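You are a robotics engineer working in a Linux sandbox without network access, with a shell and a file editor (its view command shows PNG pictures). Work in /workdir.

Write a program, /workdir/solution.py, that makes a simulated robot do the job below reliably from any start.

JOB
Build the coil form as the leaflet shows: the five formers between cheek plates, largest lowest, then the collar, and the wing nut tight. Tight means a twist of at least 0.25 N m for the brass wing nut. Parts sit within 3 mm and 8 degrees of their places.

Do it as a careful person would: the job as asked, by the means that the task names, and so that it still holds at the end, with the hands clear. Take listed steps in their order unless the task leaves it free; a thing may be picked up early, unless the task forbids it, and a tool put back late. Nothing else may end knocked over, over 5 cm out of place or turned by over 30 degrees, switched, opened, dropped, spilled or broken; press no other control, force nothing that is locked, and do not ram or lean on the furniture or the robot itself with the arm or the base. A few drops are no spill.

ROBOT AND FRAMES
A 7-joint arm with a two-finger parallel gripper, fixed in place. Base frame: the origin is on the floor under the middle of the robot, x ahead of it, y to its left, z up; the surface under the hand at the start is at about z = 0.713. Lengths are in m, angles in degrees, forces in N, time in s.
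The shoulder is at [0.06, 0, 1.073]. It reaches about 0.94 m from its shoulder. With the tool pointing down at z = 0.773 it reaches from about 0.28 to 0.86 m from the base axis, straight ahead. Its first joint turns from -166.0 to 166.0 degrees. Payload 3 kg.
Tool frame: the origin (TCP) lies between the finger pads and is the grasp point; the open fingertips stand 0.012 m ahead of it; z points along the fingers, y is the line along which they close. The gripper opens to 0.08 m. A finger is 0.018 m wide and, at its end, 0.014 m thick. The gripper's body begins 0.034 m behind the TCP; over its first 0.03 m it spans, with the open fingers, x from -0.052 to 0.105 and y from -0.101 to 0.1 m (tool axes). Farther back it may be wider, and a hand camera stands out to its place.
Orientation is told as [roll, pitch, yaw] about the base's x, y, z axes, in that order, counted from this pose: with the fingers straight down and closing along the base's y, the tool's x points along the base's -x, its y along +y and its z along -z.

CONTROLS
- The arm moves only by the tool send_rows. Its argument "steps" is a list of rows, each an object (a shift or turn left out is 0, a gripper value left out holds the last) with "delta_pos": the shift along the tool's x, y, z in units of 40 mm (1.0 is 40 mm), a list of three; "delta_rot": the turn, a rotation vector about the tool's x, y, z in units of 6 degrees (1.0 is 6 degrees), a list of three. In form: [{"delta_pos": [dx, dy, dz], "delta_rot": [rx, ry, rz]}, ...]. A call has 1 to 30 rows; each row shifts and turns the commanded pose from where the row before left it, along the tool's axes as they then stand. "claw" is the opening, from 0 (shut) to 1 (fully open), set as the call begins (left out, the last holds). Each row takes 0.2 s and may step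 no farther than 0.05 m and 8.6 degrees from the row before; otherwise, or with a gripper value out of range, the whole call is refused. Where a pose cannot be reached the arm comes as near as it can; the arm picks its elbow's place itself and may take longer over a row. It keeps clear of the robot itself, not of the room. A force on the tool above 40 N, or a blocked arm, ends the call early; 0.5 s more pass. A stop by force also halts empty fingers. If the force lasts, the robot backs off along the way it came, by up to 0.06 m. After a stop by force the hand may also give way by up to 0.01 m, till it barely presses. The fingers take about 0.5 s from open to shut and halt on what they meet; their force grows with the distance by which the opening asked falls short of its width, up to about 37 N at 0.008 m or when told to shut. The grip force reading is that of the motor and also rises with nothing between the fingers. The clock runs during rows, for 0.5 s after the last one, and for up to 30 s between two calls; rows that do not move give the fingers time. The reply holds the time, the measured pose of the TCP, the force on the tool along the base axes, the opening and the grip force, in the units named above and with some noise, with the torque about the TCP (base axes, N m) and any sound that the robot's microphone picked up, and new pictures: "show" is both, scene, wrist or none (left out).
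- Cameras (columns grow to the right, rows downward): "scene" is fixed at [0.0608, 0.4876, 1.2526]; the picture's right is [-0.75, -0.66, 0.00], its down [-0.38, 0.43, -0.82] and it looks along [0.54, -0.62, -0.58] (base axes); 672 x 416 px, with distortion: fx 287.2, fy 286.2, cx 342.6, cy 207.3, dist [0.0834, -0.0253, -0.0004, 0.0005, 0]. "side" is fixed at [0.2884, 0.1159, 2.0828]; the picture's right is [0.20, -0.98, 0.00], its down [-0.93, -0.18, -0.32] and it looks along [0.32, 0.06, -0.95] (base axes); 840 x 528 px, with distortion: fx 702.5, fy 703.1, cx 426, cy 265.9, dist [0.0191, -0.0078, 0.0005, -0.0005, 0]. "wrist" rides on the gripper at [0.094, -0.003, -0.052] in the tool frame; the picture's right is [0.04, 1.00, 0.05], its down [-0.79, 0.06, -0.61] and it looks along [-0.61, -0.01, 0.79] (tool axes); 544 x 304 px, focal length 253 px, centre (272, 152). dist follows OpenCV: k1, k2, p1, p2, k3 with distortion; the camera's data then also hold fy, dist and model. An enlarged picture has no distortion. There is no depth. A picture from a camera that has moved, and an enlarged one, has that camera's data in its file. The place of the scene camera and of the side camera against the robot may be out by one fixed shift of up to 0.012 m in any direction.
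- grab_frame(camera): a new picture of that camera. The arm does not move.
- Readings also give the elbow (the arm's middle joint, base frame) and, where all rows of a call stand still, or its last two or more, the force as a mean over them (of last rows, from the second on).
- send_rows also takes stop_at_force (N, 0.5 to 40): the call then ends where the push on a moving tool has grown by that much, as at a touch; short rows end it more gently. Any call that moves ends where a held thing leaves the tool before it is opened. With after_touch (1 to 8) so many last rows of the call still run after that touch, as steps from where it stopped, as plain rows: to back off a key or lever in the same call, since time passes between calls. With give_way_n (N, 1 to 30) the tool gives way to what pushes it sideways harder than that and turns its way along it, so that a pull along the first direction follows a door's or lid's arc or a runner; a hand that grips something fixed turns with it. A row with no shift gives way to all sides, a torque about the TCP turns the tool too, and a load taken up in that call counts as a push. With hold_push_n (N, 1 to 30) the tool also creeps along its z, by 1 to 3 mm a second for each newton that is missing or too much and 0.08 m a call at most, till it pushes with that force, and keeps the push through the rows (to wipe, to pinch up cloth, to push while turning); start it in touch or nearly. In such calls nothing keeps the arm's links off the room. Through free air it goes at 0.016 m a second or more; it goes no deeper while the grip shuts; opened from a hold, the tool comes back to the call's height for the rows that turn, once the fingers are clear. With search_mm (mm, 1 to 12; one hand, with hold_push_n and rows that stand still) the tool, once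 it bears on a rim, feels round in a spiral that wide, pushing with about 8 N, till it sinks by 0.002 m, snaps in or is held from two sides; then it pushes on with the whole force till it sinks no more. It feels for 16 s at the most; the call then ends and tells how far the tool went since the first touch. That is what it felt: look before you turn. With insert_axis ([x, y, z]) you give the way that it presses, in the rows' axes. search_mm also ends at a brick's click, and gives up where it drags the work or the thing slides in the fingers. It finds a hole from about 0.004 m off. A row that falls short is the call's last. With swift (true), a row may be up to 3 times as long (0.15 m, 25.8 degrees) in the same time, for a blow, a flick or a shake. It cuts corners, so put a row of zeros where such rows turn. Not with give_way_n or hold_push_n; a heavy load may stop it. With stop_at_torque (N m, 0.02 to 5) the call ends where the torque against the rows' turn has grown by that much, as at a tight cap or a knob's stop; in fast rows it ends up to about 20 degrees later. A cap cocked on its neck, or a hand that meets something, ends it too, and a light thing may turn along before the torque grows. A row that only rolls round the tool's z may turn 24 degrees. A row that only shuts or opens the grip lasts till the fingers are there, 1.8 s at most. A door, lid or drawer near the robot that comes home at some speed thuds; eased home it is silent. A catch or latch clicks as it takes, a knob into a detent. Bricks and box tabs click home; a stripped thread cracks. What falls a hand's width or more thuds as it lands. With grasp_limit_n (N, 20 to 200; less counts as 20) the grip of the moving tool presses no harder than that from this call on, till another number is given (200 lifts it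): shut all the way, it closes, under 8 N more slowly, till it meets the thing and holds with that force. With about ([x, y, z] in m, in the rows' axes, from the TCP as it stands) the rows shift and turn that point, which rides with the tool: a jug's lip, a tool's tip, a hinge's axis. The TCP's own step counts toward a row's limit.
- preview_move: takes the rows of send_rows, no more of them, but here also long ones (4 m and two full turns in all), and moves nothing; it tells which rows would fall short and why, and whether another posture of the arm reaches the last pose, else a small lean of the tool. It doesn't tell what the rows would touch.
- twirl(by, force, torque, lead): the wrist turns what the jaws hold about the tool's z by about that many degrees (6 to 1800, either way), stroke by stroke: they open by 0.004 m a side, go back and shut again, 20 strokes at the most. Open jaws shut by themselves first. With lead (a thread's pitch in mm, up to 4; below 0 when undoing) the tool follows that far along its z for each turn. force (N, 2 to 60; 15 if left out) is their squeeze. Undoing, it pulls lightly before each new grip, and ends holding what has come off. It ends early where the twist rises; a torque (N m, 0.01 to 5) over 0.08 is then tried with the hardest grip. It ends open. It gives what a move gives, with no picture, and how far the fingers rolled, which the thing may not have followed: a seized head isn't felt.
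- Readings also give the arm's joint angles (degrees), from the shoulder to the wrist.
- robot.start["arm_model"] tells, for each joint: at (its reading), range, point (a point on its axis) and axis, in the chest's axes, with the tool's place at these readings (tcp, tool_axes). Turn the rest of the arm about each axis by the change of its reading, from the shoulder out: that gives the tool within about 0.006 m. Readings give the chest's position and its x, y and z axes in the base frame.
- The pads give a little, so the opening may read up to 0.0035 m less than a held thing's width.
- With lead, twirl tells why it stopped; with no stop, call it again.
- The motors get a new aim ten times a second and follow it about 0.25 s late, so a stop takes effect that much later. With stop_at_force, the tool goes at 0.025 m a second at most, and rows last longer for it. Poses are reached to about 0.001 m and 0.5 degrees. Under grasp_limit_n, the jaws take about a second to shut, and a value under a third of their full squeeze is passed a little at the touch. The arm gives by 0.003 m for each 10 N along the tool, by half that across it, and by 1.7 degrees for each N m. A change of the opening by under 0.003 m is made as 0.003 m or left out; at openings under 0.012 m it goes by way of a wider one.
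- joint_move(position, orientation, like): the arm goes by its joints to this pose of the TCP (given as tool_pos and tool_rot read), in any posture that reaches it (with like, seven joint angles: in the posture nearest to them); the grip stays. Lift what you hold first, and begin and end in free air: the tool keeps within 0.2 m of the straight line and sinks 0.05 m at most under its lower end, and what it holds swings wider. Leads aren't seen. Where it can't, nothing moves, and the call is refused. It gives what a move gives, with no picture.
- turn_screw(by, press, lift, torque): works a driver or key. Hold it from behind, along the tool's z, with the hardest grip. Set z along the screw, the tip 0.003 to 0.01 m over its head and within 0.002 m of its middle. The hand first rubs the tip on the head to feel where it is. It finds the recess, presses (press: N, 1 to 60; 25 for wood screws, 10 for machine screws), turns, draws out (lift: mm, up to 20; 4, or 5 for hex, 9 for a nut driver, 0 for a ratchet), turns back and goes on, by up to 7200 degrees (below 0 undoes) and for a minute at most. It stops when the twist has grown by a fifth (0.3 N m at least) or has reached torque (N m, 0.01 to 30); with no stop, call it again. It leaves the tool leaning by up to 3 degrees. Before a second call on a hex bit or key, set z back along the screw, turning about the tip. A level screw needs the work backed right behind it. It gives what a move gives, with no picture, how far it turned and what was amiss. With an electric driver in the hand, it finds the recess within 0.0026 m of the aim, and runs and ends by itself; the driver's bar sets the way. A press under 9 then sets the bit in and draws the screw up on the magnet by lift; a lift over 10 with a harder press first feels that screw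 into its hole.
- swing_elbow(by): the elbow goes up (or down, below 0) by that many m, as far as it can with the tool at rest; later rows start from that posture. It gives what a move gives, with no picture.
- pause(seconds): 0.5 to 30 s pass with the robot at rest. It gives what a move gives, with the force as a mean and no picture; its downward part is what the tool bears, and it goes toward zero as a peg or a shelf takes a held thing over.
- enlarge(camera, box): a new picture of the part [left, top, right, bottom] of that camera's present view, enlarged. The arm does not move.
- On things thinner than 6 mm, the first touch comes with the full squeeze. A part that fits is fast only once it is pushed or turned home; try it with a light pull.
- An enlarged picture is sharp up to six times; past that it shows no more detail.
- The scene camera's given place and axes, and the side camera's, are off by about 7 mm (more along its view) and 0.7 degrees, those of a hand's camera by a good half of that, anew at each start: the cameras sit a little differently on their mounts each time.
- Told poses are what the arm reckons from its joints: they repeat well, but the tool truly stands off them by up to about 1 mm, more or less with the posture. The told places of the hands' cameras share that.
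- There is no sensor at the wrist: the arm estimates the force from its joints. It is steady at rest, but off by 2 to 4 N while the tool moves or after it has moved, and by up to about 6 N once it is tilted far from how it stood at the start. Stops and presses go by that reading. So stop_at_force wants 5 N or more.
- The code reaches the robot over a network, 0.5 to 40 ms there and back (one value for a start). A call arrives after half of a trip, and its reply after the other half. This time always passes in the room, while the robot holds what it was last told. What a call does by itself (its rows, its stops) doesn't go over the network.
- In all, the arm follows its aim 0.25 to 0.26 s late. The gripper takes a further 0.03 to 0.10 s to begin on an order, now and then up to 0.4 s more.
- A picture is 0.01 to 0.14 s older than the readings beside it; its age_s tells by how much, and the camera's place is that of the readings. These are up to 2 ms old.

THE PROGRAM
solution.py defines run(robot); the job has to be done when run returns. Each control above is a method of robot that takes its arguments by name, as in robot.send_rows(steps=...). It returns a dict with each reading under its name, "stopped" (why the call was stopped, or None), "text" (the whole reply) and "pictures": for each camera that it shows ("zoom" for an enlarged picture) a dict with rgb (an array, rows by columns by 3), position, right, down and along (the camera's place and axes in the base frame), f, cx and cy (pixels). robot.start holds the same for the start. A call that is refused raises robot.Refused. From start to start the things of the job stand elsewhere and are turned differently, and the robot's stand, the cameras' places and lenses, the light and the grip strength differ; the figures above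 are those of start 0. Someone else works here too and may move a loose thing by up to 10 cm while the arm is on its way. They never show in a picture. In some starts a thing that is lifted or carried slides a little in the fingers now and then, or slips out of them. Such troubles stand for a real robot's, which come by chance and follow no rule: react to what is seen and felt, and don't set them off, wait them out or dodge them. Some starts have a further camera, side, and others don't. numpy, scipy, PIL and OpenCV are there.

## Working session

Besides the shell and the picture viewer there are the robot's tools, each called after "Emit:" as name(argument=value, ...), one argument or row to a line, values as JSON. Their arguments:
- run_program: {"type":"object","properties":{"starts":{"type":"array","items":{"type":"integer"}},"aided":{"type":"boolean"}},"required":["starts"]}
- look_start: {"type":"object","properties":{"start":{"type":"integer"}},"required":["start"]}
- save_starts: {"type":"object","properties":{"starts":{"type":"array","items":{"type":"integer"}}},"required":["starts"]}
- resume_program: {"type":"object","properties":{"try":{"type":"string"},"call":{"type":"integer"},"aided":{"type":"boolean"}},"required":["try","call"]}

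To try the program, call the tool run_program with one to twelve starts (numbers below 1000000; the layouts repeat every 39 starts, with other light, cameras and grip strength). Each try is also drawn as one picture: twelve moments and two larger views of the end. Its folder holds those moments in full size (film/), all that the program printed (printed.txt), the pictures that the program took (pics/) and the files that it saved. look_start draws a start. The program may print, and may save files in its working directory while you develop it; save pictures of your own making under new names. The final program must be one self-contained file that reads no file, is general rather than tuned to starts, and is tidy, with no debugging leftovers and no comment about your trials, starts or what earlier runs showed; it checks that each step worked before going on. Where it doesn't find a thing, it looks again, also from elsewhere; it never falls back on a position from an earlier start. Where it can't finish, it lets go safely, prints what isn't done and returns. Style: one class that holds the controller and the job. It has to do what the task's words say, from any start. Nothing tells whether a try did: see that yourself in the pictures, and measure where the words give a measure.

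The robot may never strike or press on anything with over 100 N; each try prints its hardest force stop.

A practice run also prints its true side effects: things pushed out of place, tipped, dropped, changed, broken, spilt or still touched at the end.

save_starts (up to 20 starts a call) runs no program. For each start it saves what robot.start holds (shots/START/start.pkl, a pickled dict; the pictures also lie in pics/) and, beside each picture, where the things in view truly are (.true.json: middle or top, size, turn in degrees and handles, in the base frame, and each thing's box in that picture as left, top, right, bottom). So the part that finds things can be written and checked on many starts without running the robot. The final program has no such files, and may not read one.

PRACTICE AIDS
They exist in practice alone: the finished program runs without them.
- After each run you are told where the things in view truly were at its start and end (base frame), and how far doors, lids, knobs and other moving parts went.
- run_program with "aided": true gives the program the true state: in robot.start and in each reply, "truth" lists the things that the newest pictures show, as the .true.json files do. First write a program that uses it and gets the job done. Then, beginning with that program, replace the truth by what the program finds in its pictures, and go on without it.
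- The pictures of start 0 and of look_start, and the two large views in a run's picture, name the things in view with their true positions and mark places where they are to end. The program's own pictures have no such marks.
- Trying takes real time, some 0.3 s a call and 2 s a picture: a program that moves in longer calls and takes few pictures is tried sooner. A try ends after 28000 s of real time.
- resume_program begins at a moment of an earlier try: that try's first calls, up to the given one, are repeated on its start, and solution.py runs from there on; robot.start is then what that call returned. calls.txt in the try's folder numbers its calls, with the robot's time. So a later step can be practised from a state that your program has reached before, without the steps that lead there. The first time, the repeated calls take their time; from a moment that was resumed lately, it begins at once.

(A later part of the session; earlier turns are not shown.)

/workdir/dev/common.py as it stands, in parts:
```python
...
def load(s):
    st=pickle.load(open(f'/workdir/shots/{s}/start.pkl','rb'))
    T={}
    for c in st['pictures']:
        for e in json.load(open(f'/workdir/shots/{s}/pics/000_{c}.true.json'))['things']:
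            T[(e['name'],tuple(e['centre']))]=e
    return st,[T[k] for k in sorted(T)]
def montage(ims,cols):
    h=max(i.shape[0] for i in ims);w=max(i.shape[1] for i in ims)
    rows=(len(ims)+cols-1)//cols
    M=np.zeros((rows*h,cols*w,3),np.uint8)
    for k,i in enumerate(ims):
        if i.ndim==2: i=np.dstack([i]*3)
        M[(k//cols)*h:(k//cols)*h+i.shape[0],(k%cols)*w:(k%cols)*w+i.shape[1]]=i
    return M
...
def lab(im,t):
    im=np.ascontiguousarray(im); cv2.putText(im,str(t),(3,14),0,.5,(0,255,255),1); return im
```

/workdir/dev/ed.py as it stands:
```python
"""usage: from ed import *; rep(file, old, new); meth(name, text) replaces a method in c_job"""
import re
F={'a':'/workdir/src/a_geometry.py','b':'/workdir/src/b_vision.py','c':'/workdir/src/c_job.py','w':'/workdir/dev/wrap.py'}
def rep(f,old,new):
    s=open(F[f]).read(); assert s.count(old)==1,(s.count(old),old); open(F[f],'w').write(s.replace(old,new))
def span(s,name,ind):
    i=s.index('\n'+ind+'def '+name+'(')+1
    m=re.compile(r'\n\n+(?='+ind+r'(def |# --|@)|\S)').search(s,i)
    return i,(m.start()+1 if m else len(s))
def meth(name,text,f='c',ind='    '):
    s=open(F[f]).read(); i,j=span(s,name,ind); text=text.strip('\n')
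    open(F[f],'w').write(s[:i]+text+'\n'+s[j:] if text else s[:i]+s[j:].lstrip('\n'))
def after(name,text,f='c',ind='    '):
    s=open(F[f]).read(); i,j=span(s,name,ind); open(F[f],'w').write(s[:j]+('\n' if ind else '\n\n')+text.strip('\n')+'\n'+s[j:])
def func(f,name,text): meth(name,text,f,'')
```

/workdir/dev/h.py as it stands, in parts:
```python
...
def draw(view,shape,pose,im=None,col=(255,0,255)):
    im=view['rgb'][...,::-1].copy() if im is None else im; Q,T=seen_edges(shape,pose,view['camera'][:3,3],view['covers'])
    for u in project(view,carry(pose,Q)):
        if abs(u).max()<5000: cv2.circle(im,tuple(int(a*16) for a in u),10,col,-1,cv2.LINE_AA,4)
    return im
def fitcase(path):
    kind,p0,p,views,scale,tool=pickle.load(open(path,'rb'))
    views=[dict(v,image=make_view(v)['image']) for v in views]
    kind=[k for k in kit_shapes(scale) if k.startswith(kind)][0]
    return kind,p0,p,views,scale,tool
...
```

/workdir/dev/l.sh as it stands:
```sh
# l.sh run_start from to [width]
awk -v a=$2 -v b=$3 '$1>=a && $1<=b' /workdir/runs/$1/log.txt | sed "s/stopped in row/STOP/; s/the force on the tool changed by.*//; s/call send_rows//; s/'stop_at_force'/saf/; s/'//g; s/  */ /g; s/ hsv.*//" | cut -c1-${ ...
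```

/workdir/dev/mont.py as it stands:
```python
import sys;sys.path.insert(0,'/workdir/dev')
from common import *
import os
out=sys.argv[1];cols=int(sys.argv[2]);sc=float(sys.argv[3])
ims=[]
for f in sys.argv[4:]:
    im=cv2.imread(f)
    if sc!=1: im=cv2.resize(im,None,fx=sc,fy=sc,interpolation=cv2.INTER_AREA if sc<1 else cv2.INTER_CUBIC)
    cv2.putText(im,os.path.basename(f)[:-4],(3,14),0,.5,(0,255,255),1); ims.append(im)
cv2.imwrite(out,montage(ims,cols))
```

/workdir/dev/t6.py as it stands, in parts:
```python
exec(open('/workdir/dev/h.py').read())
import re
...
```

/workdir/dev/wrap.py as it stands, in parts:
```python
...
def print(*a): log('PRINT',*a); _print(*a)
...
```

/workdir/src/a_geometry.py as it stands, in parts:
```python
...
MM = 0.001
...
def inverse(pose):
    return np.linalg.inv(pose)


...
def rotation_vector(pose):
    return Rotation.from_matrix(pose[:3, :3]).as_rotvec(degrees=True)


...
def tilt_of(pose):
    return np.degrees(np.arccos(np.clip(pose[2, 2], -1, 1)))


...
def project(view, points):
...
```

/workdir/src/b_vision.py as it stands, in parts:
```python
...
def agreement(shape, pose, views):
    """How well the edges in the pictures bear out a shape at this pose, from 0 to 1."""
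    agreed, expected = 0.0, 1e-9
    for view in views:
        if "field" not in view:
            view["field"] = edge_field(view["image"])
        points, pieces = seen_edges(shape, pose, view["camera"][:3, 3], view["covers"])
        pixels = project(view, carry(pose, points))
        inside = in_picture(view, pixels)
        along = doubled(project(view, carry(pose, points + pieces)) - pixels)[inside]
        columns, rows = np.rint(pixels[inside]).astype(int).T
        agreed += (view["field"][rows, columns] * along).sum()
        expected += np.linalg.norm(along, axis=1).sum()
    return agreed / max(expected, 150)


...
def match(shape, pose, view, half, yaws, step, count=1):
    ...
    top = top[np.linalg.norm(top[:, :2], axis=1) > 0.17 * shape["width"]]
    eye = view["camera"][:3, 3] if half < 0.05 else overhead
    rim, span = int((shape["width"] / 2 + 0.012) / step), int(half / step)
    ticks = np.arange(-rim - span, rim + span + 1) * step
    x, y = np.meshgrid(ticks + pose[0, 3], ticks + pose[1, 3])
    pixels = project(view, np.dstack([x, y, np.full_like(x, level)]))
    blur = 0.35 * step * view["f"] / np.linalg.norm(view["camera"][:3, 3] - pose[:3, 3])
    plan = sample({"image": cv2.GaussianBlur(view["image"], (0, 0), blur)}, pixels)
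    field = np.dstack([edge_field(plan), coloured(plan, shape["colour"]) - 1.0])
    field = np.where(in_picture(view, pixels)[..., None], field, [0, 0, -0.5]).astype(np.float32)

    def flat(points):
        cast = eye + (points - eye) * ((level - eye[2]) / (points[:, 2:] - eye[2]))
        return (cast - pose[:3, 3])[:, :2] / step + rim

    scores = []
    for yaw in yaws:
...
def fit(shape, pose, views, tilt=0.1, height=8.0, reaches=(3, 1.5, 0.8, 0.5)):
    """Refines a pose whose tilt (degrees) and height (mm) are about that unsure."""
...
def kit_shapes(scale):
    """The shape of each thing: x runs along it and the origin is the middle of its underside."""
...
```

View /tmp/m.png

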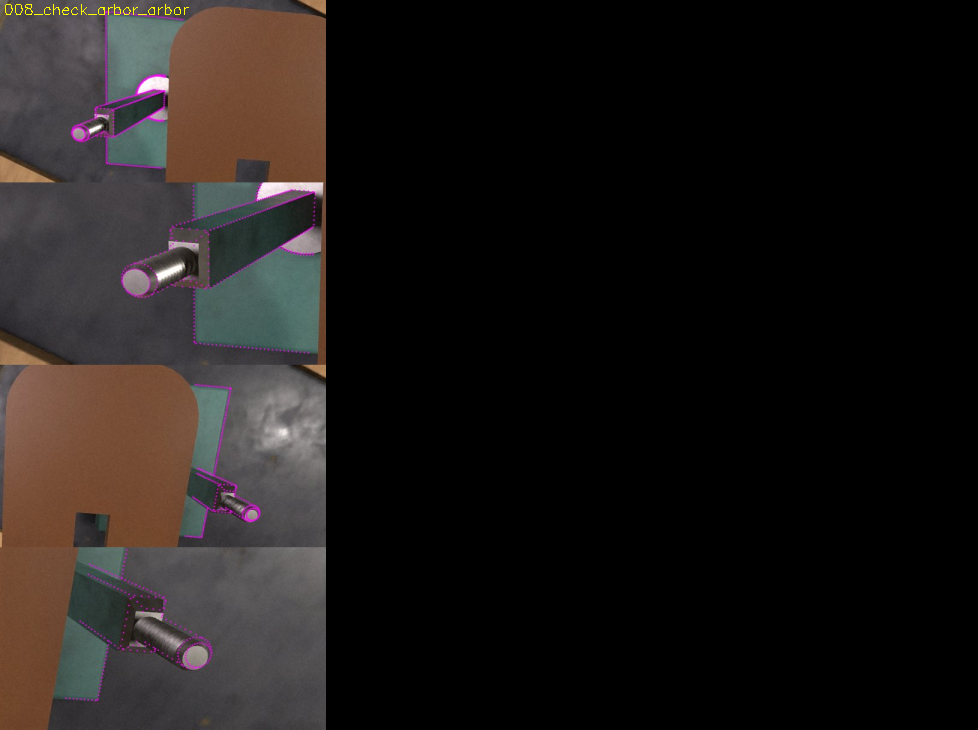

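```bash
cd /workdir && grep -n "collar" runs/015_start90/log.txt | cut -c1-150 | head; grep -o "^[0-9]* [0-9]*\|('clamp[^)]*)\|('white[^)]*)\|('brass[^)]*)" <(grep TRUTH runs/015_start90/log.txt) | tr '\n' ' '; python dev/mont.py /tmp/m.png 3 0.75 $(ls runs/015_start90/ov/*collar.jpg | head -6)
```

```text
9:73 55  survey [315.5 668.4] missing {'red former': 1, 'yellow former': 1, 'green former': 1, 'blue former': 1, 'white former': 1, 'collar': 1, 'wing
10:75 59  survey [252.2 629.5] missing {'red former': 1, 'yellow former': 1, 'green former': 1, 'blue former': 1, 'white former': 1, 'collar': 1, 'win
25:96 83  survey [265.9 652.9] missing {'red former': 1, 'yellow former': 1, 'green former': 1, 'blue former': 1, 'white former': 1, 'collar': 1, 'win
26:98 86  survey [239.1 785.6] missing {'red former': 1, 'yellow former': 1, 'green former': 1, 'blue former': 1, 'white former': 1, 'collar': 1, 'win
45:131 133   fit 23 survey collar 0.95 d [ -2.3   7.1 -12.4] [17.6  2.9 13.1] hsv 44 0.09 0.73 share 1.00
46:132 133   fit 24 survey collar 0.94 d [ -3.8  14.8 -12.7] [17.4  2.8  9.8] hsv 45 0.09 0.68 share 1.00
47:133 133   fit 25 survey collar 0.94 d [ -9.9   8.6 -12.5] [16.2  6.9 -9. ] hsv 45 0.09 0.67 share 1.00
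48:134 133   fit 26 survey collar 0.94 d [  5.4   8.9 -12.7] [17.8  2.5  6.5] hsv 45 0.09 0.70 share 1.00
51:151 133  survey [695.8 328.6] missing {'collar': 1}
52:154 145   fit 28 survey collar 0.13 d [ 4.8  3.1 -0.6] [  9.2  -2.8 -16.3] 
83 72 ('white', 617, 407, 733, 130.0, 0) ('clamp', 550, 376, 732, -144.0, 0) ('brass', 631, 273, 735, -151.0, 90) 290 342 ('white', 617, 407, 733, 130.0, 0) ('clamp', 550, 376, 732, -144.0, 0) ('brass', 633, 274, 735, -151.0, 90) 378 459 ('white', 617, 407, 733, 130.0, 0) ('clamp', 550, 376, 732, -144.0, 0) ('brass', 633, 274, 735, -151.0, 90) 426 528 ('white', 642, 337, 733, 131.0, 0) ('clamp', 550, 376, 732, -144.0, 0) ('brass', 633, 274, 735, -151.0, 90) 497 630 ('white', 552, 551, 829, -146.0, 0) ('clamp', 562, 389, 732, -165.0, 0) ('brass', 633, 274, 735, -151.0, 90) 539 694 ('white', 552, 551, 829, -146.0, 0) ('clamp', 552, 551, 846, -36.0, 0) ('brass', 477, 294, 727, 52.0, 0) 574 720 ('white', 552, 551, 829, -146.0, 0) ('clamp', 552, 551, 846, -36.0, 0) ('brass', 477, 294, 727, 52.0, 0) 
```

View /tmp/m.png

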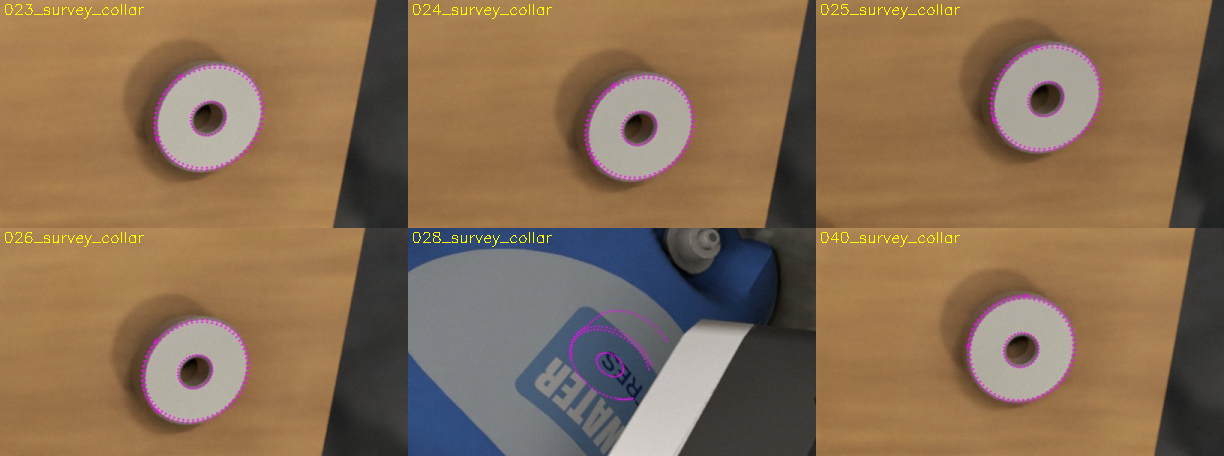

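```bash
cd /workdir && cat dev/common.py | head -40; python - <<'E'
import json,glob,numpy as np
np.set_printoptions(suppress=True,linewidth=200,precision=0)
for s in range(0,39,2):
    T={}
    for f in glob.glob(f'shots/{s}/pics/*.true.json'):
        j=json.load(open(f)); j=j if isinstance(j,list) else j.get('things',j)
        for e in j: T[(e['name'],tuple(e['centre']))]=e
    red=[e for e in T.values() if e['name'].startswith('red')][0]; sc=max(red['size'])/.092
    out=[]
    for e in T.values():
        if 'board' in e['name']:
            a=np.radians(e['yaw']); R=np.array([[np.cos(a),np.sin(a)],[-np.sin(a),np.cos(a)]])
            out.append(f"{e['name']} {np.array(e['size'])*1e3/sc}")
            if 'cheek' in e['name'] and s<8: out.append(str([(R@(np.array(p['centre'][:2])-e['centre'][:2])*1e3/sc).round().tolist()+[(p['yaw']-e['yaw']+45)%90-45] for p in T.values() if p['name'].startswith('brown')]))
    print(s,'%.3f'%sc,out)
E
```

```text
import json,pickle,numpy as np,cv2
def load(s):
    st=pickle.load(open(f'/workdir/shots/{s}/start.pkl','rb'))
    T={}
    for c in st['pictures']:
        for e in json.load(open(f'/workdir/shots/{s}/pics/000_{c}.true.json'))['things']:
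            T[(e['name'],tuple(e['centre']))]=e
    return st,[T[k] for k in sorted(T)]
def montage(ims,cols):
    h=max(i.shape[0] for i in ims);w=max(i.shape[1] for i in ims)
    rows=(len(ims)+cols-1)//cols
    M=np.zeros((rows*h,cols*w,3),np.uint8)
    for k,i in enumerate(ims):
        if i.ndim==2: i=np.dstack([i]*3)
        M[(k//cols)*h:(k//cols)*h+i.shape[0],(k%cols)*w:(k%cols)*w+i.shape[1]]=i
    return M
def project(c,P):
    d=np.asarray(P,float)-c['position']; z=d@c['along']; x=d@c['right']/z; y=d@c['down']/z
    if 'dist' in c:
        k1,k2,p1,p2,k3=c['dist']; r=np.minimum(x*x+y*y,3); g=1+k1*r+k2*r*r+k3*r**3
        x,y=x*g+2*p1*x*y+p2*(r+2*x*x),y*g+p1*(r+2*y*y)+2*p2*x*y
    u=np.stack([c['cx']+c['f']*x-.5,c['cy']+c.get('fy',c['f'])*y-.5],-1)
    u[z<.01]=-1e4
    return u
DS=[1,4,7,11,15,18,31,37]
def data(s):
    d=pickle.load(open(f'/workdir/runs/006_start{s}/data.pkl','rb'))
    return {p['name']:p for p in d['pics']},d['truth']
def lab(im,t):
    im=np.ascontiguousarray(im); cv2.putText(im,str(t),(3,14),0,.5,(0,255,255),1); return im
0 0.978 ['cheek board [252. 276.  19.]', '[[-90.0, -74.0, -19.0], [5.0, -70.0, -24.0], [87.0, -67.0, -10.0], [-83.0, 70.0, -10.0], [-2.0, 72.0, 5.0], [89.0, 72.0, 3.0]]']
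2 0.957 ['former board [258. 322.   9.]', 'cheek board [266. 289.  18.]', '[[-94.0, -74.0, 2.0], [5.0, -73.0, -31.0], [92.0, -73.0, 0.0], [-86.0, 73.0, 6.0], [2.0, 68.0, 2.0], [90.0, 67.0, -29.0]]']
4 1.022 ['former board [218. 277.   9.]']
6 0.935 ['former board [243. 327.  10.]']
8 1.022 ['cheek board [253. 249.  19.]']
10 1.043 ['cheek board [242. 265.  18.]', 'former board [218. 285.   9.]']
12 0.957 []
14 1.022 ['cheek board [250. 261.  19.]']
16 1.022 ['former board [219. 286.   9.]']
18 0.989 ['former board [245. 310.   9.]']
20 0.924 ['cheek board [282. 300.  18.]']
22 1.033 ['former board [238. 275.   9.]']
24 1.000 ['former board [238. 308.   8.]']
26 1.065 ['cheek board [225. 262.  16.]']
28 1.022 []
30 0.967 ['cheek board [248. 268.  20.]']
32 1.054 ['former board [236. 286.   9.]']
34 1.011 []
36 0.957 ['cheek board [264. 283.  18.]']
38 1.043 ['cheek board [243. 242.  18.]', 'former board [239. 287.   8.]']
```

```bash
cd /workdir && sh dev/l.sh 015_start80 440 562 150 | grep -v "fit\|twist"; tail -30 runs/015_start80/calls.txt | cut -c1-200 | head -5
```

```text
442 536 {saf: 6} [352.9 358.1 867. ] F [0.3, 1.4, 0.0] Tz 0.39 w 0.0163 q7 -116.9 STOP 3: 
453 559 {saf: 7.0} [352.9 357.3 865.7] F [1.6, 0.5, 1.3] Tz 0.22 w 0.0599 q7 -101.9 
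454 560 {claw: 0.0} [352.6 356.9 865.6] F [0.4, -1.3, 3.9] Tz 0.32 w 0.0163 q7 -102.0 
455 564 {stop_at_torque: 0.35} [352. 357.5 865.2] F [-3.2, 2.1, 0.4] Tz 0.39 w 0.0163 q7 57.5 
464 578 {saf: 7.0} [354.2 357.6 863.9] F [0.9, 0.4, 0.4] Tz 0.36 w 0.0599 q7 -116.1 
465 580 {claw: 0.0} [353.6 356.7 863.6] F [-0.2, -1.6, 0.0] Tz 0.19 w 0.0163 q7 -116.0 
466 586 {stop_at_torque: 0.35} [351.3 357.7 863.2] F [-2.7, -0.7, -0.8] Tz 0.3 w 0.0163 q7 52.0 
471 596 {saf: 7.0} [353.6 357.4 864.4] F [0.3, 0.0, 1.1] Tz 0.44 w 0.0601 q7 -121.3 
472 597 {claw: 0.0} [353.5 357.1 863.5] F [-0.2, -2.3, 0.8] Tz 0.37 w 0.0163 q7 -121.4 
473 604 {stop_at_torque: 0.35} [351.3 357.5 863. ] F [-3.6, -1.8, 0.2] Tz 0.09 w 0.0163 q7 33.4 
474 605 {stop_at_torque: 0.35} [351.3 357.5 863. ] F [-5.6, -1.0, -0.9] Tz 0.24 w 0.0163 q7 38.5 
479 615 {saf: 7.0} [353.3 357.6 864.2] F [0.6, 1.3, 0.3] Tz 0.36 w 0.0599 q7 -125.1 
480 617 {claw: 0.0} [353.1 357.2 864.1] F [-0.1, -0.7, 0.7] Tz 0.38 w 0.0163 q7 -125.3 
481 624 {stop_at_torque: 0.35} [351.8 357.4 863.6] F [-5.5, -3.2, 2.8] Tz 0.39 w 0.0163 q7 26.5 
482 624 {stop_at_torque: 0.35} [351.8 357.5 863.6] F [-3.2, -0.9, 0.8] Tz 0.16 w 0.0163 q7 31.6 
487 634 {saf: 7.0} [353.3 358. 863.1] F [-0.5, 1.2, 0.7] Tz 0.2 w 0.0599 q7 -128.7 
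488 636 {claw: 0.0} [353.3 357. 862.6] F [2.0, 1.0, 1.2] Tz 0.27 w 0.0163 q7 -129.4 
489 642 {stop_at_torque: 0.35} [351.5 357.6 862.1] F [-4.1, -0.3, 1.1] Tz 0.25 w 0.0163 q7 23.8 
490 644 {stop_at_torque: 0.35} [351.5 357.7 862.1] F [-4.8, 0.0, -0.5] Tz 0.36 w 0.0163 q7 29.1 
499 658 {saf: 7.0} [352.9 357.6 863. ] F [0.5, 0.1, 0.2] Tz 0.25 w 0.0595 q7 -129.4 
500 659 {claw: 0.0} [352.7 357.4 863. ] F [-0.7, -1.0, 0.8] Tz 0.18 w 0.0163 q7 -129.4 
501 661 {stop_at_torque: 0.35} [352.6 357.3 862.9] F [1.0, -0.4, 0.5] Tz 0.4 w 0.0163 q7 -107.4 STOP 5: the torque grew by the amount asked; the comma
522 684 {saf: 7.0} [353.2 357.4 862.2] F [-0.2, 0.7, -0.4] Tz 0.24 w 0.0598 q7 -86.4 
523 686 {claw: 0.0} [352.4 357. 862. ] F [-2.8, -1.0, -0.2] Tz 0.23 w 0.0163 q7 -86.3 
524 692 {stop_at_torque: 0.35} [351.9 357.4 861.5] F [-2.8, -2.0, -0.1] Tz 0.4 w 0.0163 q7 27.4 
533 705 {saf: 7.0} [353.2 357.4 861.7] F [0.1, 0.4, 1.3] Tz 0.48 w 0.0599 q7 -129.9 
534 707 {claw: 0.0} [353.1 357.2 861.7] F [-0.5, -0.8, 0.8] Tz 0.36 w 0.0163 q7 -129.9 
535 713 {stop_at_torque: 0.35} [351.9 357.7 860.7] F [-4.2, -0.6, 1.4] Tz 0.12 w 0.0163 q7 21.9 
536 714 {stop_at_torque: 0.35} [351.9 357.8 860.6] F [-3.6, 0.1, -0.2] Tz 0.29 w 0.0163 q7 27.2 
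541 724 {saf: 7.0} [353.4 357. 861. ] F [1.4, 0.0, 0.7] Tz 0.31 w 0.0602 q7 -130.7 
542 726 {claw: 0.0} [353.4 357. 861. ] F [0.9, -0.5, 1.6] Tz 0.27 w 0.0163 q7 -131.1 
543 736 {stop_at_torque: 0.35} [351.8 357.6 860.5] F [-3.7, 0.9, -0.1] Tz 0.28 w 0.0163 q7 21.2 
544 736 {stop_at_torque: 0.35} [352.2 357.5 860.6] F [-4.0, 0.4, -0.5] Tz 0.32 w 0.0163 q7 26.4 
551 750 {saf: 7.0} [353.1 357.2 860.3] F [0.3, 0.7, -0.3] Tz 0.23 w 0.0599 q7 -160.9 
552 751 {claw: 0.0} [353. 357.5 860.3] F [0.1, 1.7, -0.3] Tz 0.23 w 0.0163 q7 -160.9 
553 756 {stop_at_torque: 0.35} [352.3 357.5 860.2] F [-0.3, 0.0, 0.2] Tz 0.18 w 0.0163 q7 -87.3 STOP 16: the torque grew by the amount asked; the comm
561 765 END 13 real 1036 cpu 38
532 703.7 s send_rows
533 705.1 s send_rows
534 706.6 s send_rows
535 713.2 s send_rows
536 714.1 s send_rows
```

```bash
cd /workdir && sh dev/l.sh 015_start89 448 490 150 | grep -v "twist"; echo; sh dev/l.sh 015_start116 505 545 150; grep CAL runs/015_start{89,116,106}/log.txt; python dev/mont.py /tmp/m.png 2 1 runs/015_start89/ov/075_* runs/015_start116/ov/083_* runs/015_start106/ov/097_* runs/015_start106/ov/099_*
```

```text
448 573 fit 72 accept collar 0.87 d [-0.1 -0.4 -0. ] [0. 0. 0.2]
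448 573 ADD 12 wing nut real 594 cpu 34
450 576 survey [630.6 189.5] missing {}
450 576 grasp wing nut [630.6 189.5 722.1] y109.3 t0.0 tool [ 0. 0. 14.5] y-180.0 t180.0 open 12.0 fall 0 [529.4 0. 25.8 89. ]
452 587 {saf: 12} [630.5 189.6 780.5] F [0.5, -0.4, 1.2] Tz 0.1 w 0.0319 q7 82.7 
453 587 fit 73 confirm wing 0.67 d [ 0.1 1. -0. ] [ 0. -0. 0.1]
455 589 {saf: 7.0} [630.3 190.5 736. ] F [-0.1, -0.3, 1.6] Tz 0.0 w 0.0319 q7 82.0 
456 590 {claw: 0.0} [630.3 190.5 736. ] F [-0.3, -0.3, 1.6] Tz -0.02 w 0.0186 q7 82.0 
457 592 {saf: 12} [630.6 191.1 760.9] F [0.0, 0.4, 1.0] Tz 0.06 w 0.0186 q7 82.3 
465 603 fit 74 check_arbor arbor 0.76 d [0.2 0.1 0. ] [ 0. -0. 0.] 
467 605 fit 75 measure_grip wing 0.61 d [-2.6 1.4 -2.3] [-0. -0. -0.7]
471 609 {saf: 6} [500. 453.6 886.8] F [-0.2, 1.0, 2.2] Tz 0.05 w 0.0184 q7 -95.8 STOP 4: 
477 626 fit 76 regrip_nut wing 0.64 d [-1.7 0.8 0. ] [ 0. 0. -11.4]
479 628 {saf: 7.0} [496.9 455.2 887. ] F [0.3, 0.6, 1.6] Tz 0.14 w 0.0599 q7 -85.6 
480 630 {claw: 0.0} [497. 455.3 887.1] F [1.2, 1.4, 1.7] Tz 0.11 w 0.0186 q7 -85.6 
481 633 {stop_at_torque: 0.35} [497.6 455. 886.2] F [1.7, -1.4, 1.9] Tz 0.13 w 0.0186 q7 68.2 
484 640 fit 77 regrip_nut wing 0.65 d [ 0.5 -0.7 -0. ] [-0. -0. 3.8]
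487 644 {saf: 7.0} [497. 455.1 885.4] F [0.4, 0.8, 1.3] Tz 0.04 w 0.0602 q7 -100.5 
488 645 {claw: 0.0} [496.9 455.1 885.4] F [0.2, 0.6, 1.4] Tz 0.04 w 0.0186 q7 -100.5 
489 650 {stop_at_torque: 0.35} [498. 454.8 884.8] F [2.5, -1.5, 1.4] Tz 0.22 w 0.0186 q7 64.8 

506 739 fit 80 confirm wing 0.68 d [ 0.2 -0.1 0. ] [ 0. -0. 0.5]
506 739 survey [690.9 165.3] missing {}
506 739 grasp wing nut [691.2 165.3 721. ] y156.5 t0.0 tool [ 0. 0. 14.5] y-180.0 t180.0 open 12.0 fall 0 [579.2 0.9 32.2 39. ]
508 748 {saf: 12} [690.9 165.9 781.6] F [-1.3, -0.9, 2.4] Tz 0.04 w 0.0308 q7 25.1 
509 748 fit 81 confirm wing 0.69 d [-0.5 0.1 0. ] [-0. -0. -0.2]
511 750 {saf: 7.0} [690.3 165.4 735.7] F [0.5, -1.1, 2.8] Tz -0.02 w 0.0308 q7 24.3 
512 752 {claw: 0.0} [690.3 165.5 735.8] F [0.5, -1.1, 2.9] Tz -0.03 w 0.0177 q7 24.3 
513 754 {saf: 12} [691. 165.2 761.2] F [0.8, 0.2, -1.8] Tz -0.1 w 0.0177 q7 24.9 
520 763 fit 82 check_arbor arbor 0.67 d [ 0.5 0. -0. ] [ 0. -0. -0.] 
522 765 fit 83 measure_grip wing 0.66 d [-2.5 0.8 -1.9] [-0. -0. -0.4]
524 767 {saf: 6} [541.7 542.9 879.5] F [-1.6, 0.2, 1.5] Tz 0.06 w 0.0175 q7 -113.3 STOP 4: 
530 784 fit 84 regrip_nut wing 0.70 d [-1.5 0.3 0. ] [ -0. 0. -14.7]
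532 787 {saf: 7.0} [539.2 543.7 879.9] F [-1.2, 0.0, 2.2] Tz -0.11 w 0.0595 q7 -98.9 
533 788 {claw: 0.0} [539. 543.2 879.7] F [-2.1, -1.4, 2.2] Tz -0.2 w 0.0177 q7 -98.9 
534 794 {stop_at_torque: 0.35} [538.2 544.1 879.1] F [-3.2, 0.5, 1.8] Tz -0.12 w 0.0177 q7 61.9 
537 801 fit 85 regrip_nut wing 0.70 d [ 0.8 -0.1 -0. ] [-0. -0. -9.9]
541 806 {saf: 7.0} [539.4 543.5 878.4] F [0.0, -0.2, 0.7] Tz 0.14 w 0.0597 q7 -104.3 
542 807 {claw: 0.0} [539.4 543.3 878.4] F [-0.3, -0.9, 0.6] Tz 0.12 w 0.0177 q7 -104.3 
543 811 {stop_at_torque: 0.35} [537.9 543.9 877.9] F [-2.6, 1.0, 1.5] Tz 0.02 w 0.0177 q7 60.2 
runs/015_start89/log.txt:65 49 CAL [497.3 455.2 712.6] y-28.3 t0.0 s 1.0812 [ 1.9 -2.6 -9.8] [0.59, 0.24, -0.25] real 60
runs/015_start116/log.txt:65 50 CAL [538.8 543.7 711.9] y47.6 t0.0 s 1.0367 [ 2.3  2.1 -2.7] [-0.46, 0.24, 0.18] real 61
runs/015_start106/log.txt:66 48 CAL [522.4 519.2 704.3] y-49.2 t0.0 s 1.0237 [-2.1  3.6 -1.4] [-0.04, 0.08, -0.23] real 59
```

View /tmp/m.png

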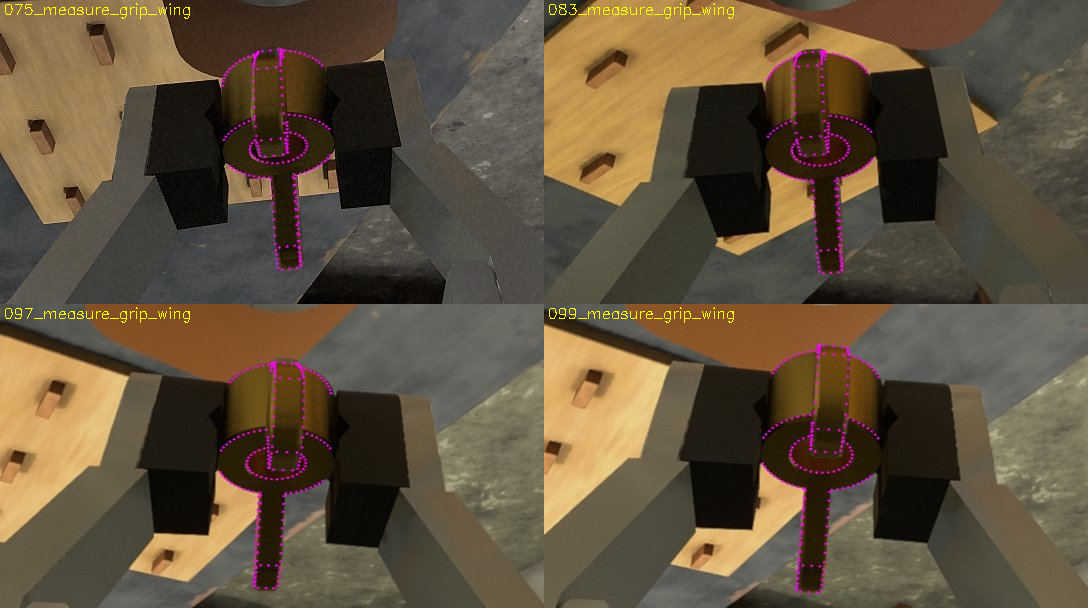

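```bash
cd /workdir/dev && python - <<'E'
from ed import *
func('b','edge_field','') if False else None
s=open(F['a']).read(); print('edge_field' in s)
E
grep -n "def edge_field" -B3 -A10 /workdir/src/*.py | head -30; grep -n "agreement\|score" /workdir/src/c_job.py
```

```text
False
/workdir/src/b_vision.py-1-
/workdir/src/b_vision.py-2-
/workdir/src/b_vision.py:3:def edge_field(image):
/workdir/src/b_vision.py-4-    """The direction of the colour edge at each pixel, as a doubled angle of length 0 to 1."""
/workdir/src/b_vision.py-5-    across = cv2.Sobel(image, cv2.CV_32F, 1, 0, scale=1 / 8)
/workdir/src/b_vision.py-6-    down = cv2.Sobel(image, cv2.CV_32F, 0, 1, scale=1 / 8)
/workdir/src/b_vision.py-7-    xx, yy, xy = [cv2.GaussianBlur((a * b).sum(2), (0, 0), 1.0)
/workdir/src/b_vision.py-8-                  for a, b in [(across, across), (down, down), (across, down)]]
/workdir/src/b_vision.py-9-    grain = 2 + 2 * np.median(xx + yy)
/workdir/src/b_vision.py-10-    return np.dstack([yy - xx, -2 * xy]) / (xx + yy + grain)[..., None]
/workdir/src/b_vision.py-11-
/workdir/src/b_vision.py-12-
/workdir/src/b_vision.py-13-def doubled(pieces):
205:        for score, pose in sorted(places, key=lambda place: -place[0])[:4]:
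206:            if score > 0.22 and best[0] < 0.65:
208:                score, pose = fit(self.shapes[ARBOR], pose, [self.view_base(pose, 0.025)],
210:                best = max(best, (score, upright(pose)), key=lambda found: found[0])
288:        scores = [agreement(shape, pose, [view]) for view, shape, pose in outlines(values)]
290:        if np.percentile(scores[::2], 25) < 0.5:
310:        score, pose = fit(self.shapes[ARBOR], self.arbor, views, tilt=0.003, height=0.03)
311:        if min(score, agreement(self.shapes[ARBOR], pose, views[2:]) + 0.1) < 0.42:
323:        score, pose = locate(self.shapes[kind], pose, view, half, yaws)
324:        return pose if score > 0.58 and lowest(self.shapes[kind], pose) > self.arbor[2, 3] - 0.006 else None
340:        return [pose for score, pose in sorted(places, key=lambda place: -place[0]) if score > 0.3]
361:                    and agreement(self.shapes[kind], pose, [view]) < 0.3)
```

```bash
cd /workdir/dev && python - <<'E'
from ed import *
func('b','edge_field','''
def edge_field(image, faintest):
    """The direction of the colour edge at each pixel, as a doubled angle; faint edges count less."""
    across = cv2.Sobel(image, cv2.CV_32F, 1, 0, scale=1 / 8)
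    down = cv2.Sobel(image, cv2.CV_32F, 0, 1, scale=1 / 8)
    xx, yy, xy = [cv2.GaussianBlur((a * b).sum(2), (0, 0), 1.0)
                  for a, b in [(across, across), (down, down), (across, down)]]
    grain = faintest * (1 + np.median(xx + yy))
    return np.dstack([yy - xx, -2 * xy]) / (xx + yy + grain)[..., None]
''')
rep('b','edge_field(view["image"])','edge_field(view["image"], 0.05)')
rep('b','edge_field(plan)','edge_field(plan, 0.3 if step < MM else 2)')
E
cd /workdir; cat > dev/t7.py <<'E'
exec(open('/workdir/dev/h.py').read())
ims=[]
for j in sorted(glob.glob('runs/01[45]*/ov/*measure_grip_wing.jpg')):
    f=j[:j.rindex('/')+4]+'.pkl'
    if not os.path.exists(f) or ('111' in f and '083' not in f): continue
    kind,p0,p,views,scale,tool=fitcase(f); sh=kit_shapes(scale)[kind]; out=''
    s,p=fit(sh,p0,views,.03,.03); P1=p
    for s,p in [(agreement(sh,p0,views),p0),(s,p),fit(sh,p,views,.03,reaches=(5,3,1.5,.8,.5)),fit(sh,p,views,15,reaches=(5,3,1.5,.8,.5))]:
        g=inverse(tool)@p; out+=' | %.2f %s t%.0f'%(s,g[:3,3]*1e3,180-tilt_of(g))
    print(f[5:-4],out)
    v=dict(views[0]); v['rgb']=(255*(v['rgb']/255)**.6).astype(np.uint8); u=project(v,P1[:3,3]).astype(int)
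    ims.append(lab(cv2.resize(draw(v,sh,P1)[:,max(0,u[0]-100):u[0]+100],None,fx=1.6,fy=1.6),f[9:-4]))
cv2.imwrite('/tmp/m.png',montage(ims[:10],5))
E
python dev/t7.py
```

```text
014_start0/ov/071  | 0.68 [-0.3 -0.  15.1] t0 | 0.70 [-0.6  0.1 15.1] t0 | 0.70 [-0.8  0.1 15.3] t0 | 0.70 [-0.9  0.2 15.3] t0
015_start106/ov/097  | 0.36 [ 0.5  0.  15. ] t3 | 0.75 [-1.8 -0.1 14.9] t3 | 0.76 [-0.3 -0.2 14. ] t3 | 0.74 [-0.8  0.  14.4] t2
015_start106/ov/099  | 0.67 [-1.8 -0.1 14.9] t3 | 0.71 [-1.3 -0.3 14.9] t3 | 0.71 [ 2.6 -0.5 12.3] t3 | 0.76 [-0.7  0.1 14.2] t3
015_start111/ov/083  | 0.63 [ 0.   0.  14.3] t0 | 0.63 [ 0.2 -0.1 14.3] t0 | 0.65 [-1.3 -0.2 15.1] t0 | 0.66 [-2.2 -0.2 15.6] t2
015_start116/ov/083  | 0.67 [-0.3  0.  14.7] t0 | 0.70 [-0.  -0.1 14.7] t0 | 0.73 [-2.8 -0.3 16.6] t0 | 0.74 [-2.6 -0.2 16.5] t1
015_start80/ov/077  | 0.67 [ 0.9  0.  15. ] t0 | 0.70 [ 0.6 -0.2 15. ] t0 | 0.69 [ 0.6 -0.2 15. ] t0 | 0.72 [-0.3 -0.3 15.4] t2
015_start82/ov/083  | 0.73 [ 0.2  0.  14.7] t0 | 0.72 [ 0.4  0.1 14.7] t0 | 0.72 [-1.1  0.1 15.5] t0 | 0.73 [-1.9  0.1 15.9] t2
015_start89/ov/075  | 0.55 [-0.2  0.  13.9] t0 | 0.62 [ 0.3  0.2 13.9] t0 | 0.70 [-3.2  0.  16.2] t0 | 0.72 [-2.8  0.1 16. ] t0
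015_start90/ov/114  | 0.35 [-0.  -0.  15.5] t0 | 0.62 [-1.1  0.3 15.5] t0 | 0.72 [ 1.9  0.3 13. ] t0 | 0.71 [ 1.2  0.3 13.4] t1
015_start92/ov/077  | 0.32 [-0.4 -0.  13.8] t0 | 0.70 [-0.3 -0.6 13.8] t0 | 0.63 [-3.7 -0.1 16.6] t0 | 0.62 [ 1.4 -0.8 12.1] t4
```

View /tmp/m.png

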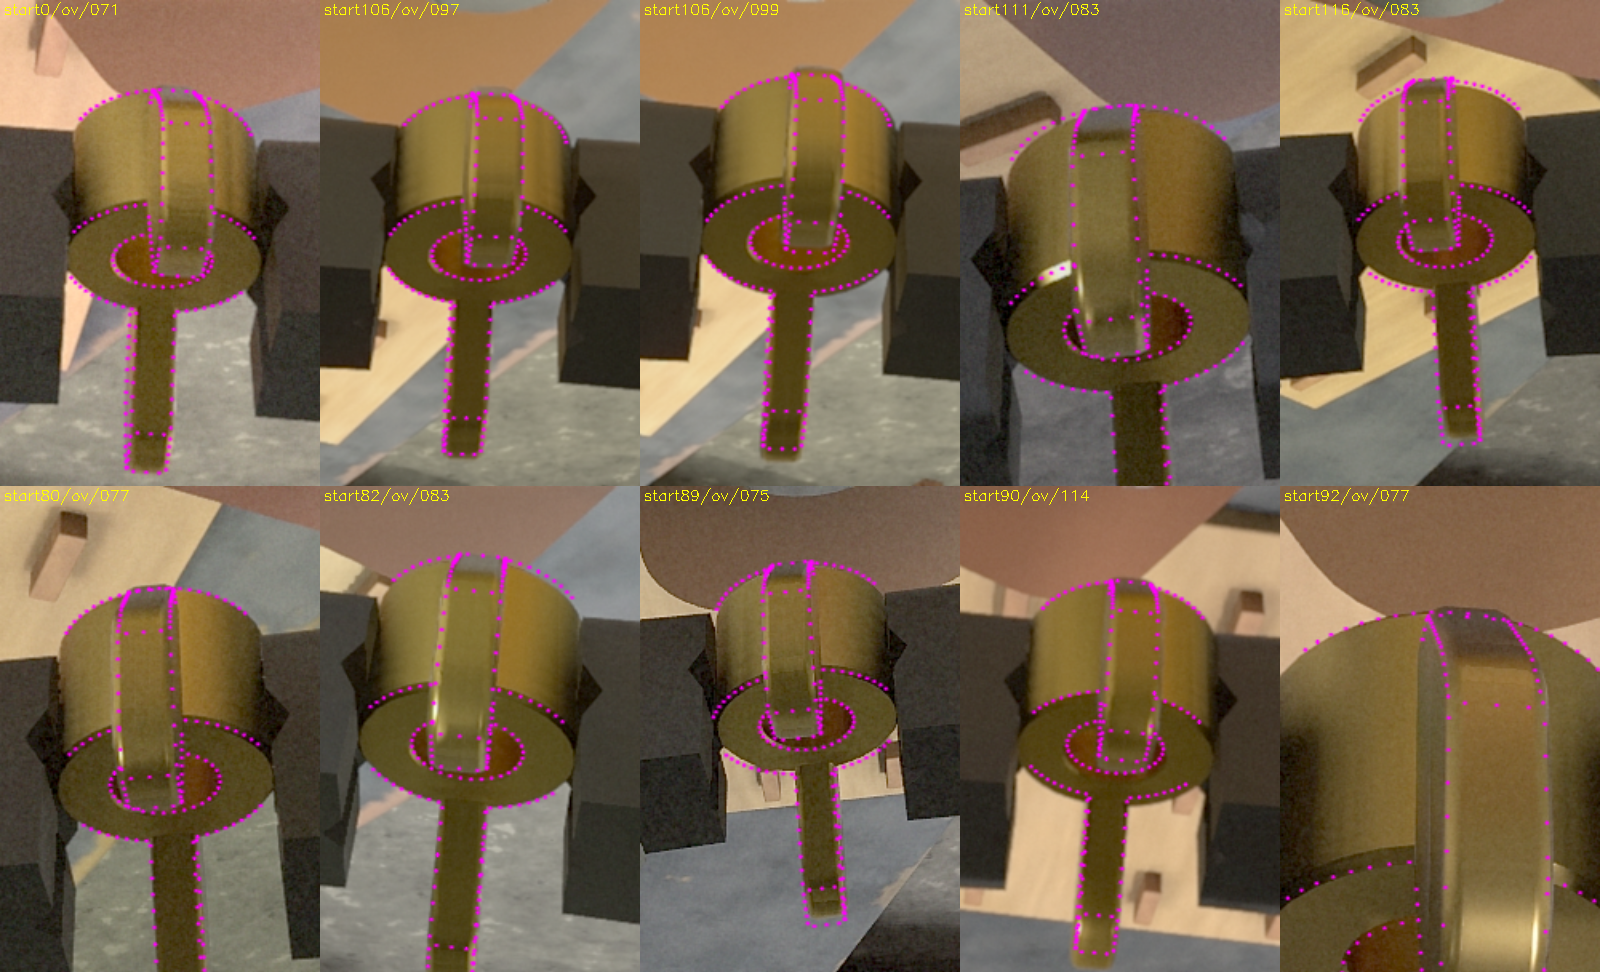

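```bash
cd /workdir && cat > dev/t8.py <<'E'
exec(open('/workdir/dev/h.py').read())
for j in sorted(glob.glob('runs/%s*/ov/*measure_grip_*.jpg'%sys.argv[1])):
    f=j[:j.rindex('/')+4]+'.pkl'
    kind,p0,p,views,scale,tool=pickle.load(open(f,'rb'))
    g0,g=inverse(tool)@p0,inverse(tool)@p; d=(inverse(p0)@p)
    if np.linalg.norm(d[:3,3])>.0012 or np.linalg.norm(rotation_vector(d))>2: print(f[9:-4],kind,'in part frame',d[:3,3]*1e3,rotation_vector(d),'tool',(g-g0)[:3,3]*1e3)
E
python dev/t8.py 015
```

```text
start106/ov/009 cheek in part frame [ 0.1 -0.1 -1.2] [ 0.  -0.   0.3] tool [-0.3  0.1  1.2]
start106/ov/033 cheek in part frame [ 0.2 -0.5 -2. ] [-0.9  3.7 -0.6] tool [-0.6  0.5  1.9]
start106/ov/038 yellow in part frame [-0.8 -0.5 -2.6] [ 0.1  4.2 -0. ] tool [-1.6  0.5  2.2]
start106/ov/044 cheek in part frame [10.2  0.1 -0. ] [ 0.   0.  -0.5] tool [ 9.6 -0.1  3.5]
start106/ov/056 cheek in part frame [ 0.2 -0.4 -3.5] [-0.   3.6 -0.1] tool [-1.6  0.4  3.2]
start106/ov/082 cheek in part frame [ 0.1  0.  -3.4] [-0.4  3.  -0.1] tool [-1.  -0.   3.2]
start106/ov/093 collar in part frame [ 0.7 -0.1 -1.2] [-0. -0. -2.] tool [-0.9  0.1  1.1]
start106/ov/097 wing in part frame [-2.3  0.1  0. ] [-0.  -0.  -0.3] tool [-2.3 -0.1 -0. ]
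start106/ov/099 wing in part frame [ 1.1 -0.2  0.7] [-2.1  3.5  0.4] tool [ 1.1  0.3 -0.7]
start111/ov/091 wing in part frame [ 1.3  0.1 -0.9] [-0.   0.  -0.5] tool [-1.3  0.1  0.9]
start116/ov/083 wing in part frame [-2.6  0.3 -1.9] [ 0.  -0.  -0.4] tool [-2.6 -0.3  1.9]
start80/ov/033 yellow in part frame [-0.7 -0.4  1.6] [-0.  0.  0.] tool [ 1.6 -0.3 -0.8]
start80/ov/068 cheek in part frame [-1.2  0.1 -0.8] [-0.   0.   0.3] tool [-1.3 -0.1  0.6]
start82/ov/073 collar in part frame [-0.3  0.   0. ] [-0.  -0.   2.4] tool [ 0.2 -0.3  0. ]
start89/ov/026 cheek in part frame [-1.2 -0.  -0.1] [0.  0.  0.2] tool [ 1.1 -0.   0.5]
start89/ov/071 collar in part frame [ 0.9 -0.1 -1.2] [-0.  -0.   9.6] tool [-1.1  0.2  1. ]
start89/ov/075 wing in part frame [-3.  -0.  -2.3] [-0.   0.  -0.7] tool [-3.   0.   2.3]
start90/ov/048 cheek in part frame [-0.1  0.  -1.1] [ 0.9 -3.1 -0.2] tool [-0.3  0.   1.1]
start90/ov/054 green in part frame [ 0.4  0.5 -2.5] [ 0.4  3.  -0. ] tool [-1.3 -0.5  2.2]
start90/ov/058 green in part frame [ 0.2 -0.2 -1.3] [ 0.   0.  -0.2] tool [-0.7  0.2  1.1]
start90/ov/080 cheek in part frame [ 1.   0.2 -3.7] [ 0.   0.  -0.3] tool [-0.4 -0.2  3.8]
start90/ov/094 cheek in part frame [ 0.  -0.1 -1.6] [ 1.2  4.6 -0.7] tool [-0.3  0.1  1.6]
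start90/ov/114 wing in part frame [-2.   0.3  2.5] [ 0.  -0.  -1.2] tool [ 2.   0.3 -2.5]
start92/ov/038 cheek in part frame [ 0.7 -0.2 -1.4] [ 0.  -0.  -0.2] tool [-1.1 -0.2  1.1]
start93/ov/023 red in part frame [ 0.5 -0.   1.5] [-0.  -0.  -0.8] tool [ 1.2 -0.  -1. ]
```

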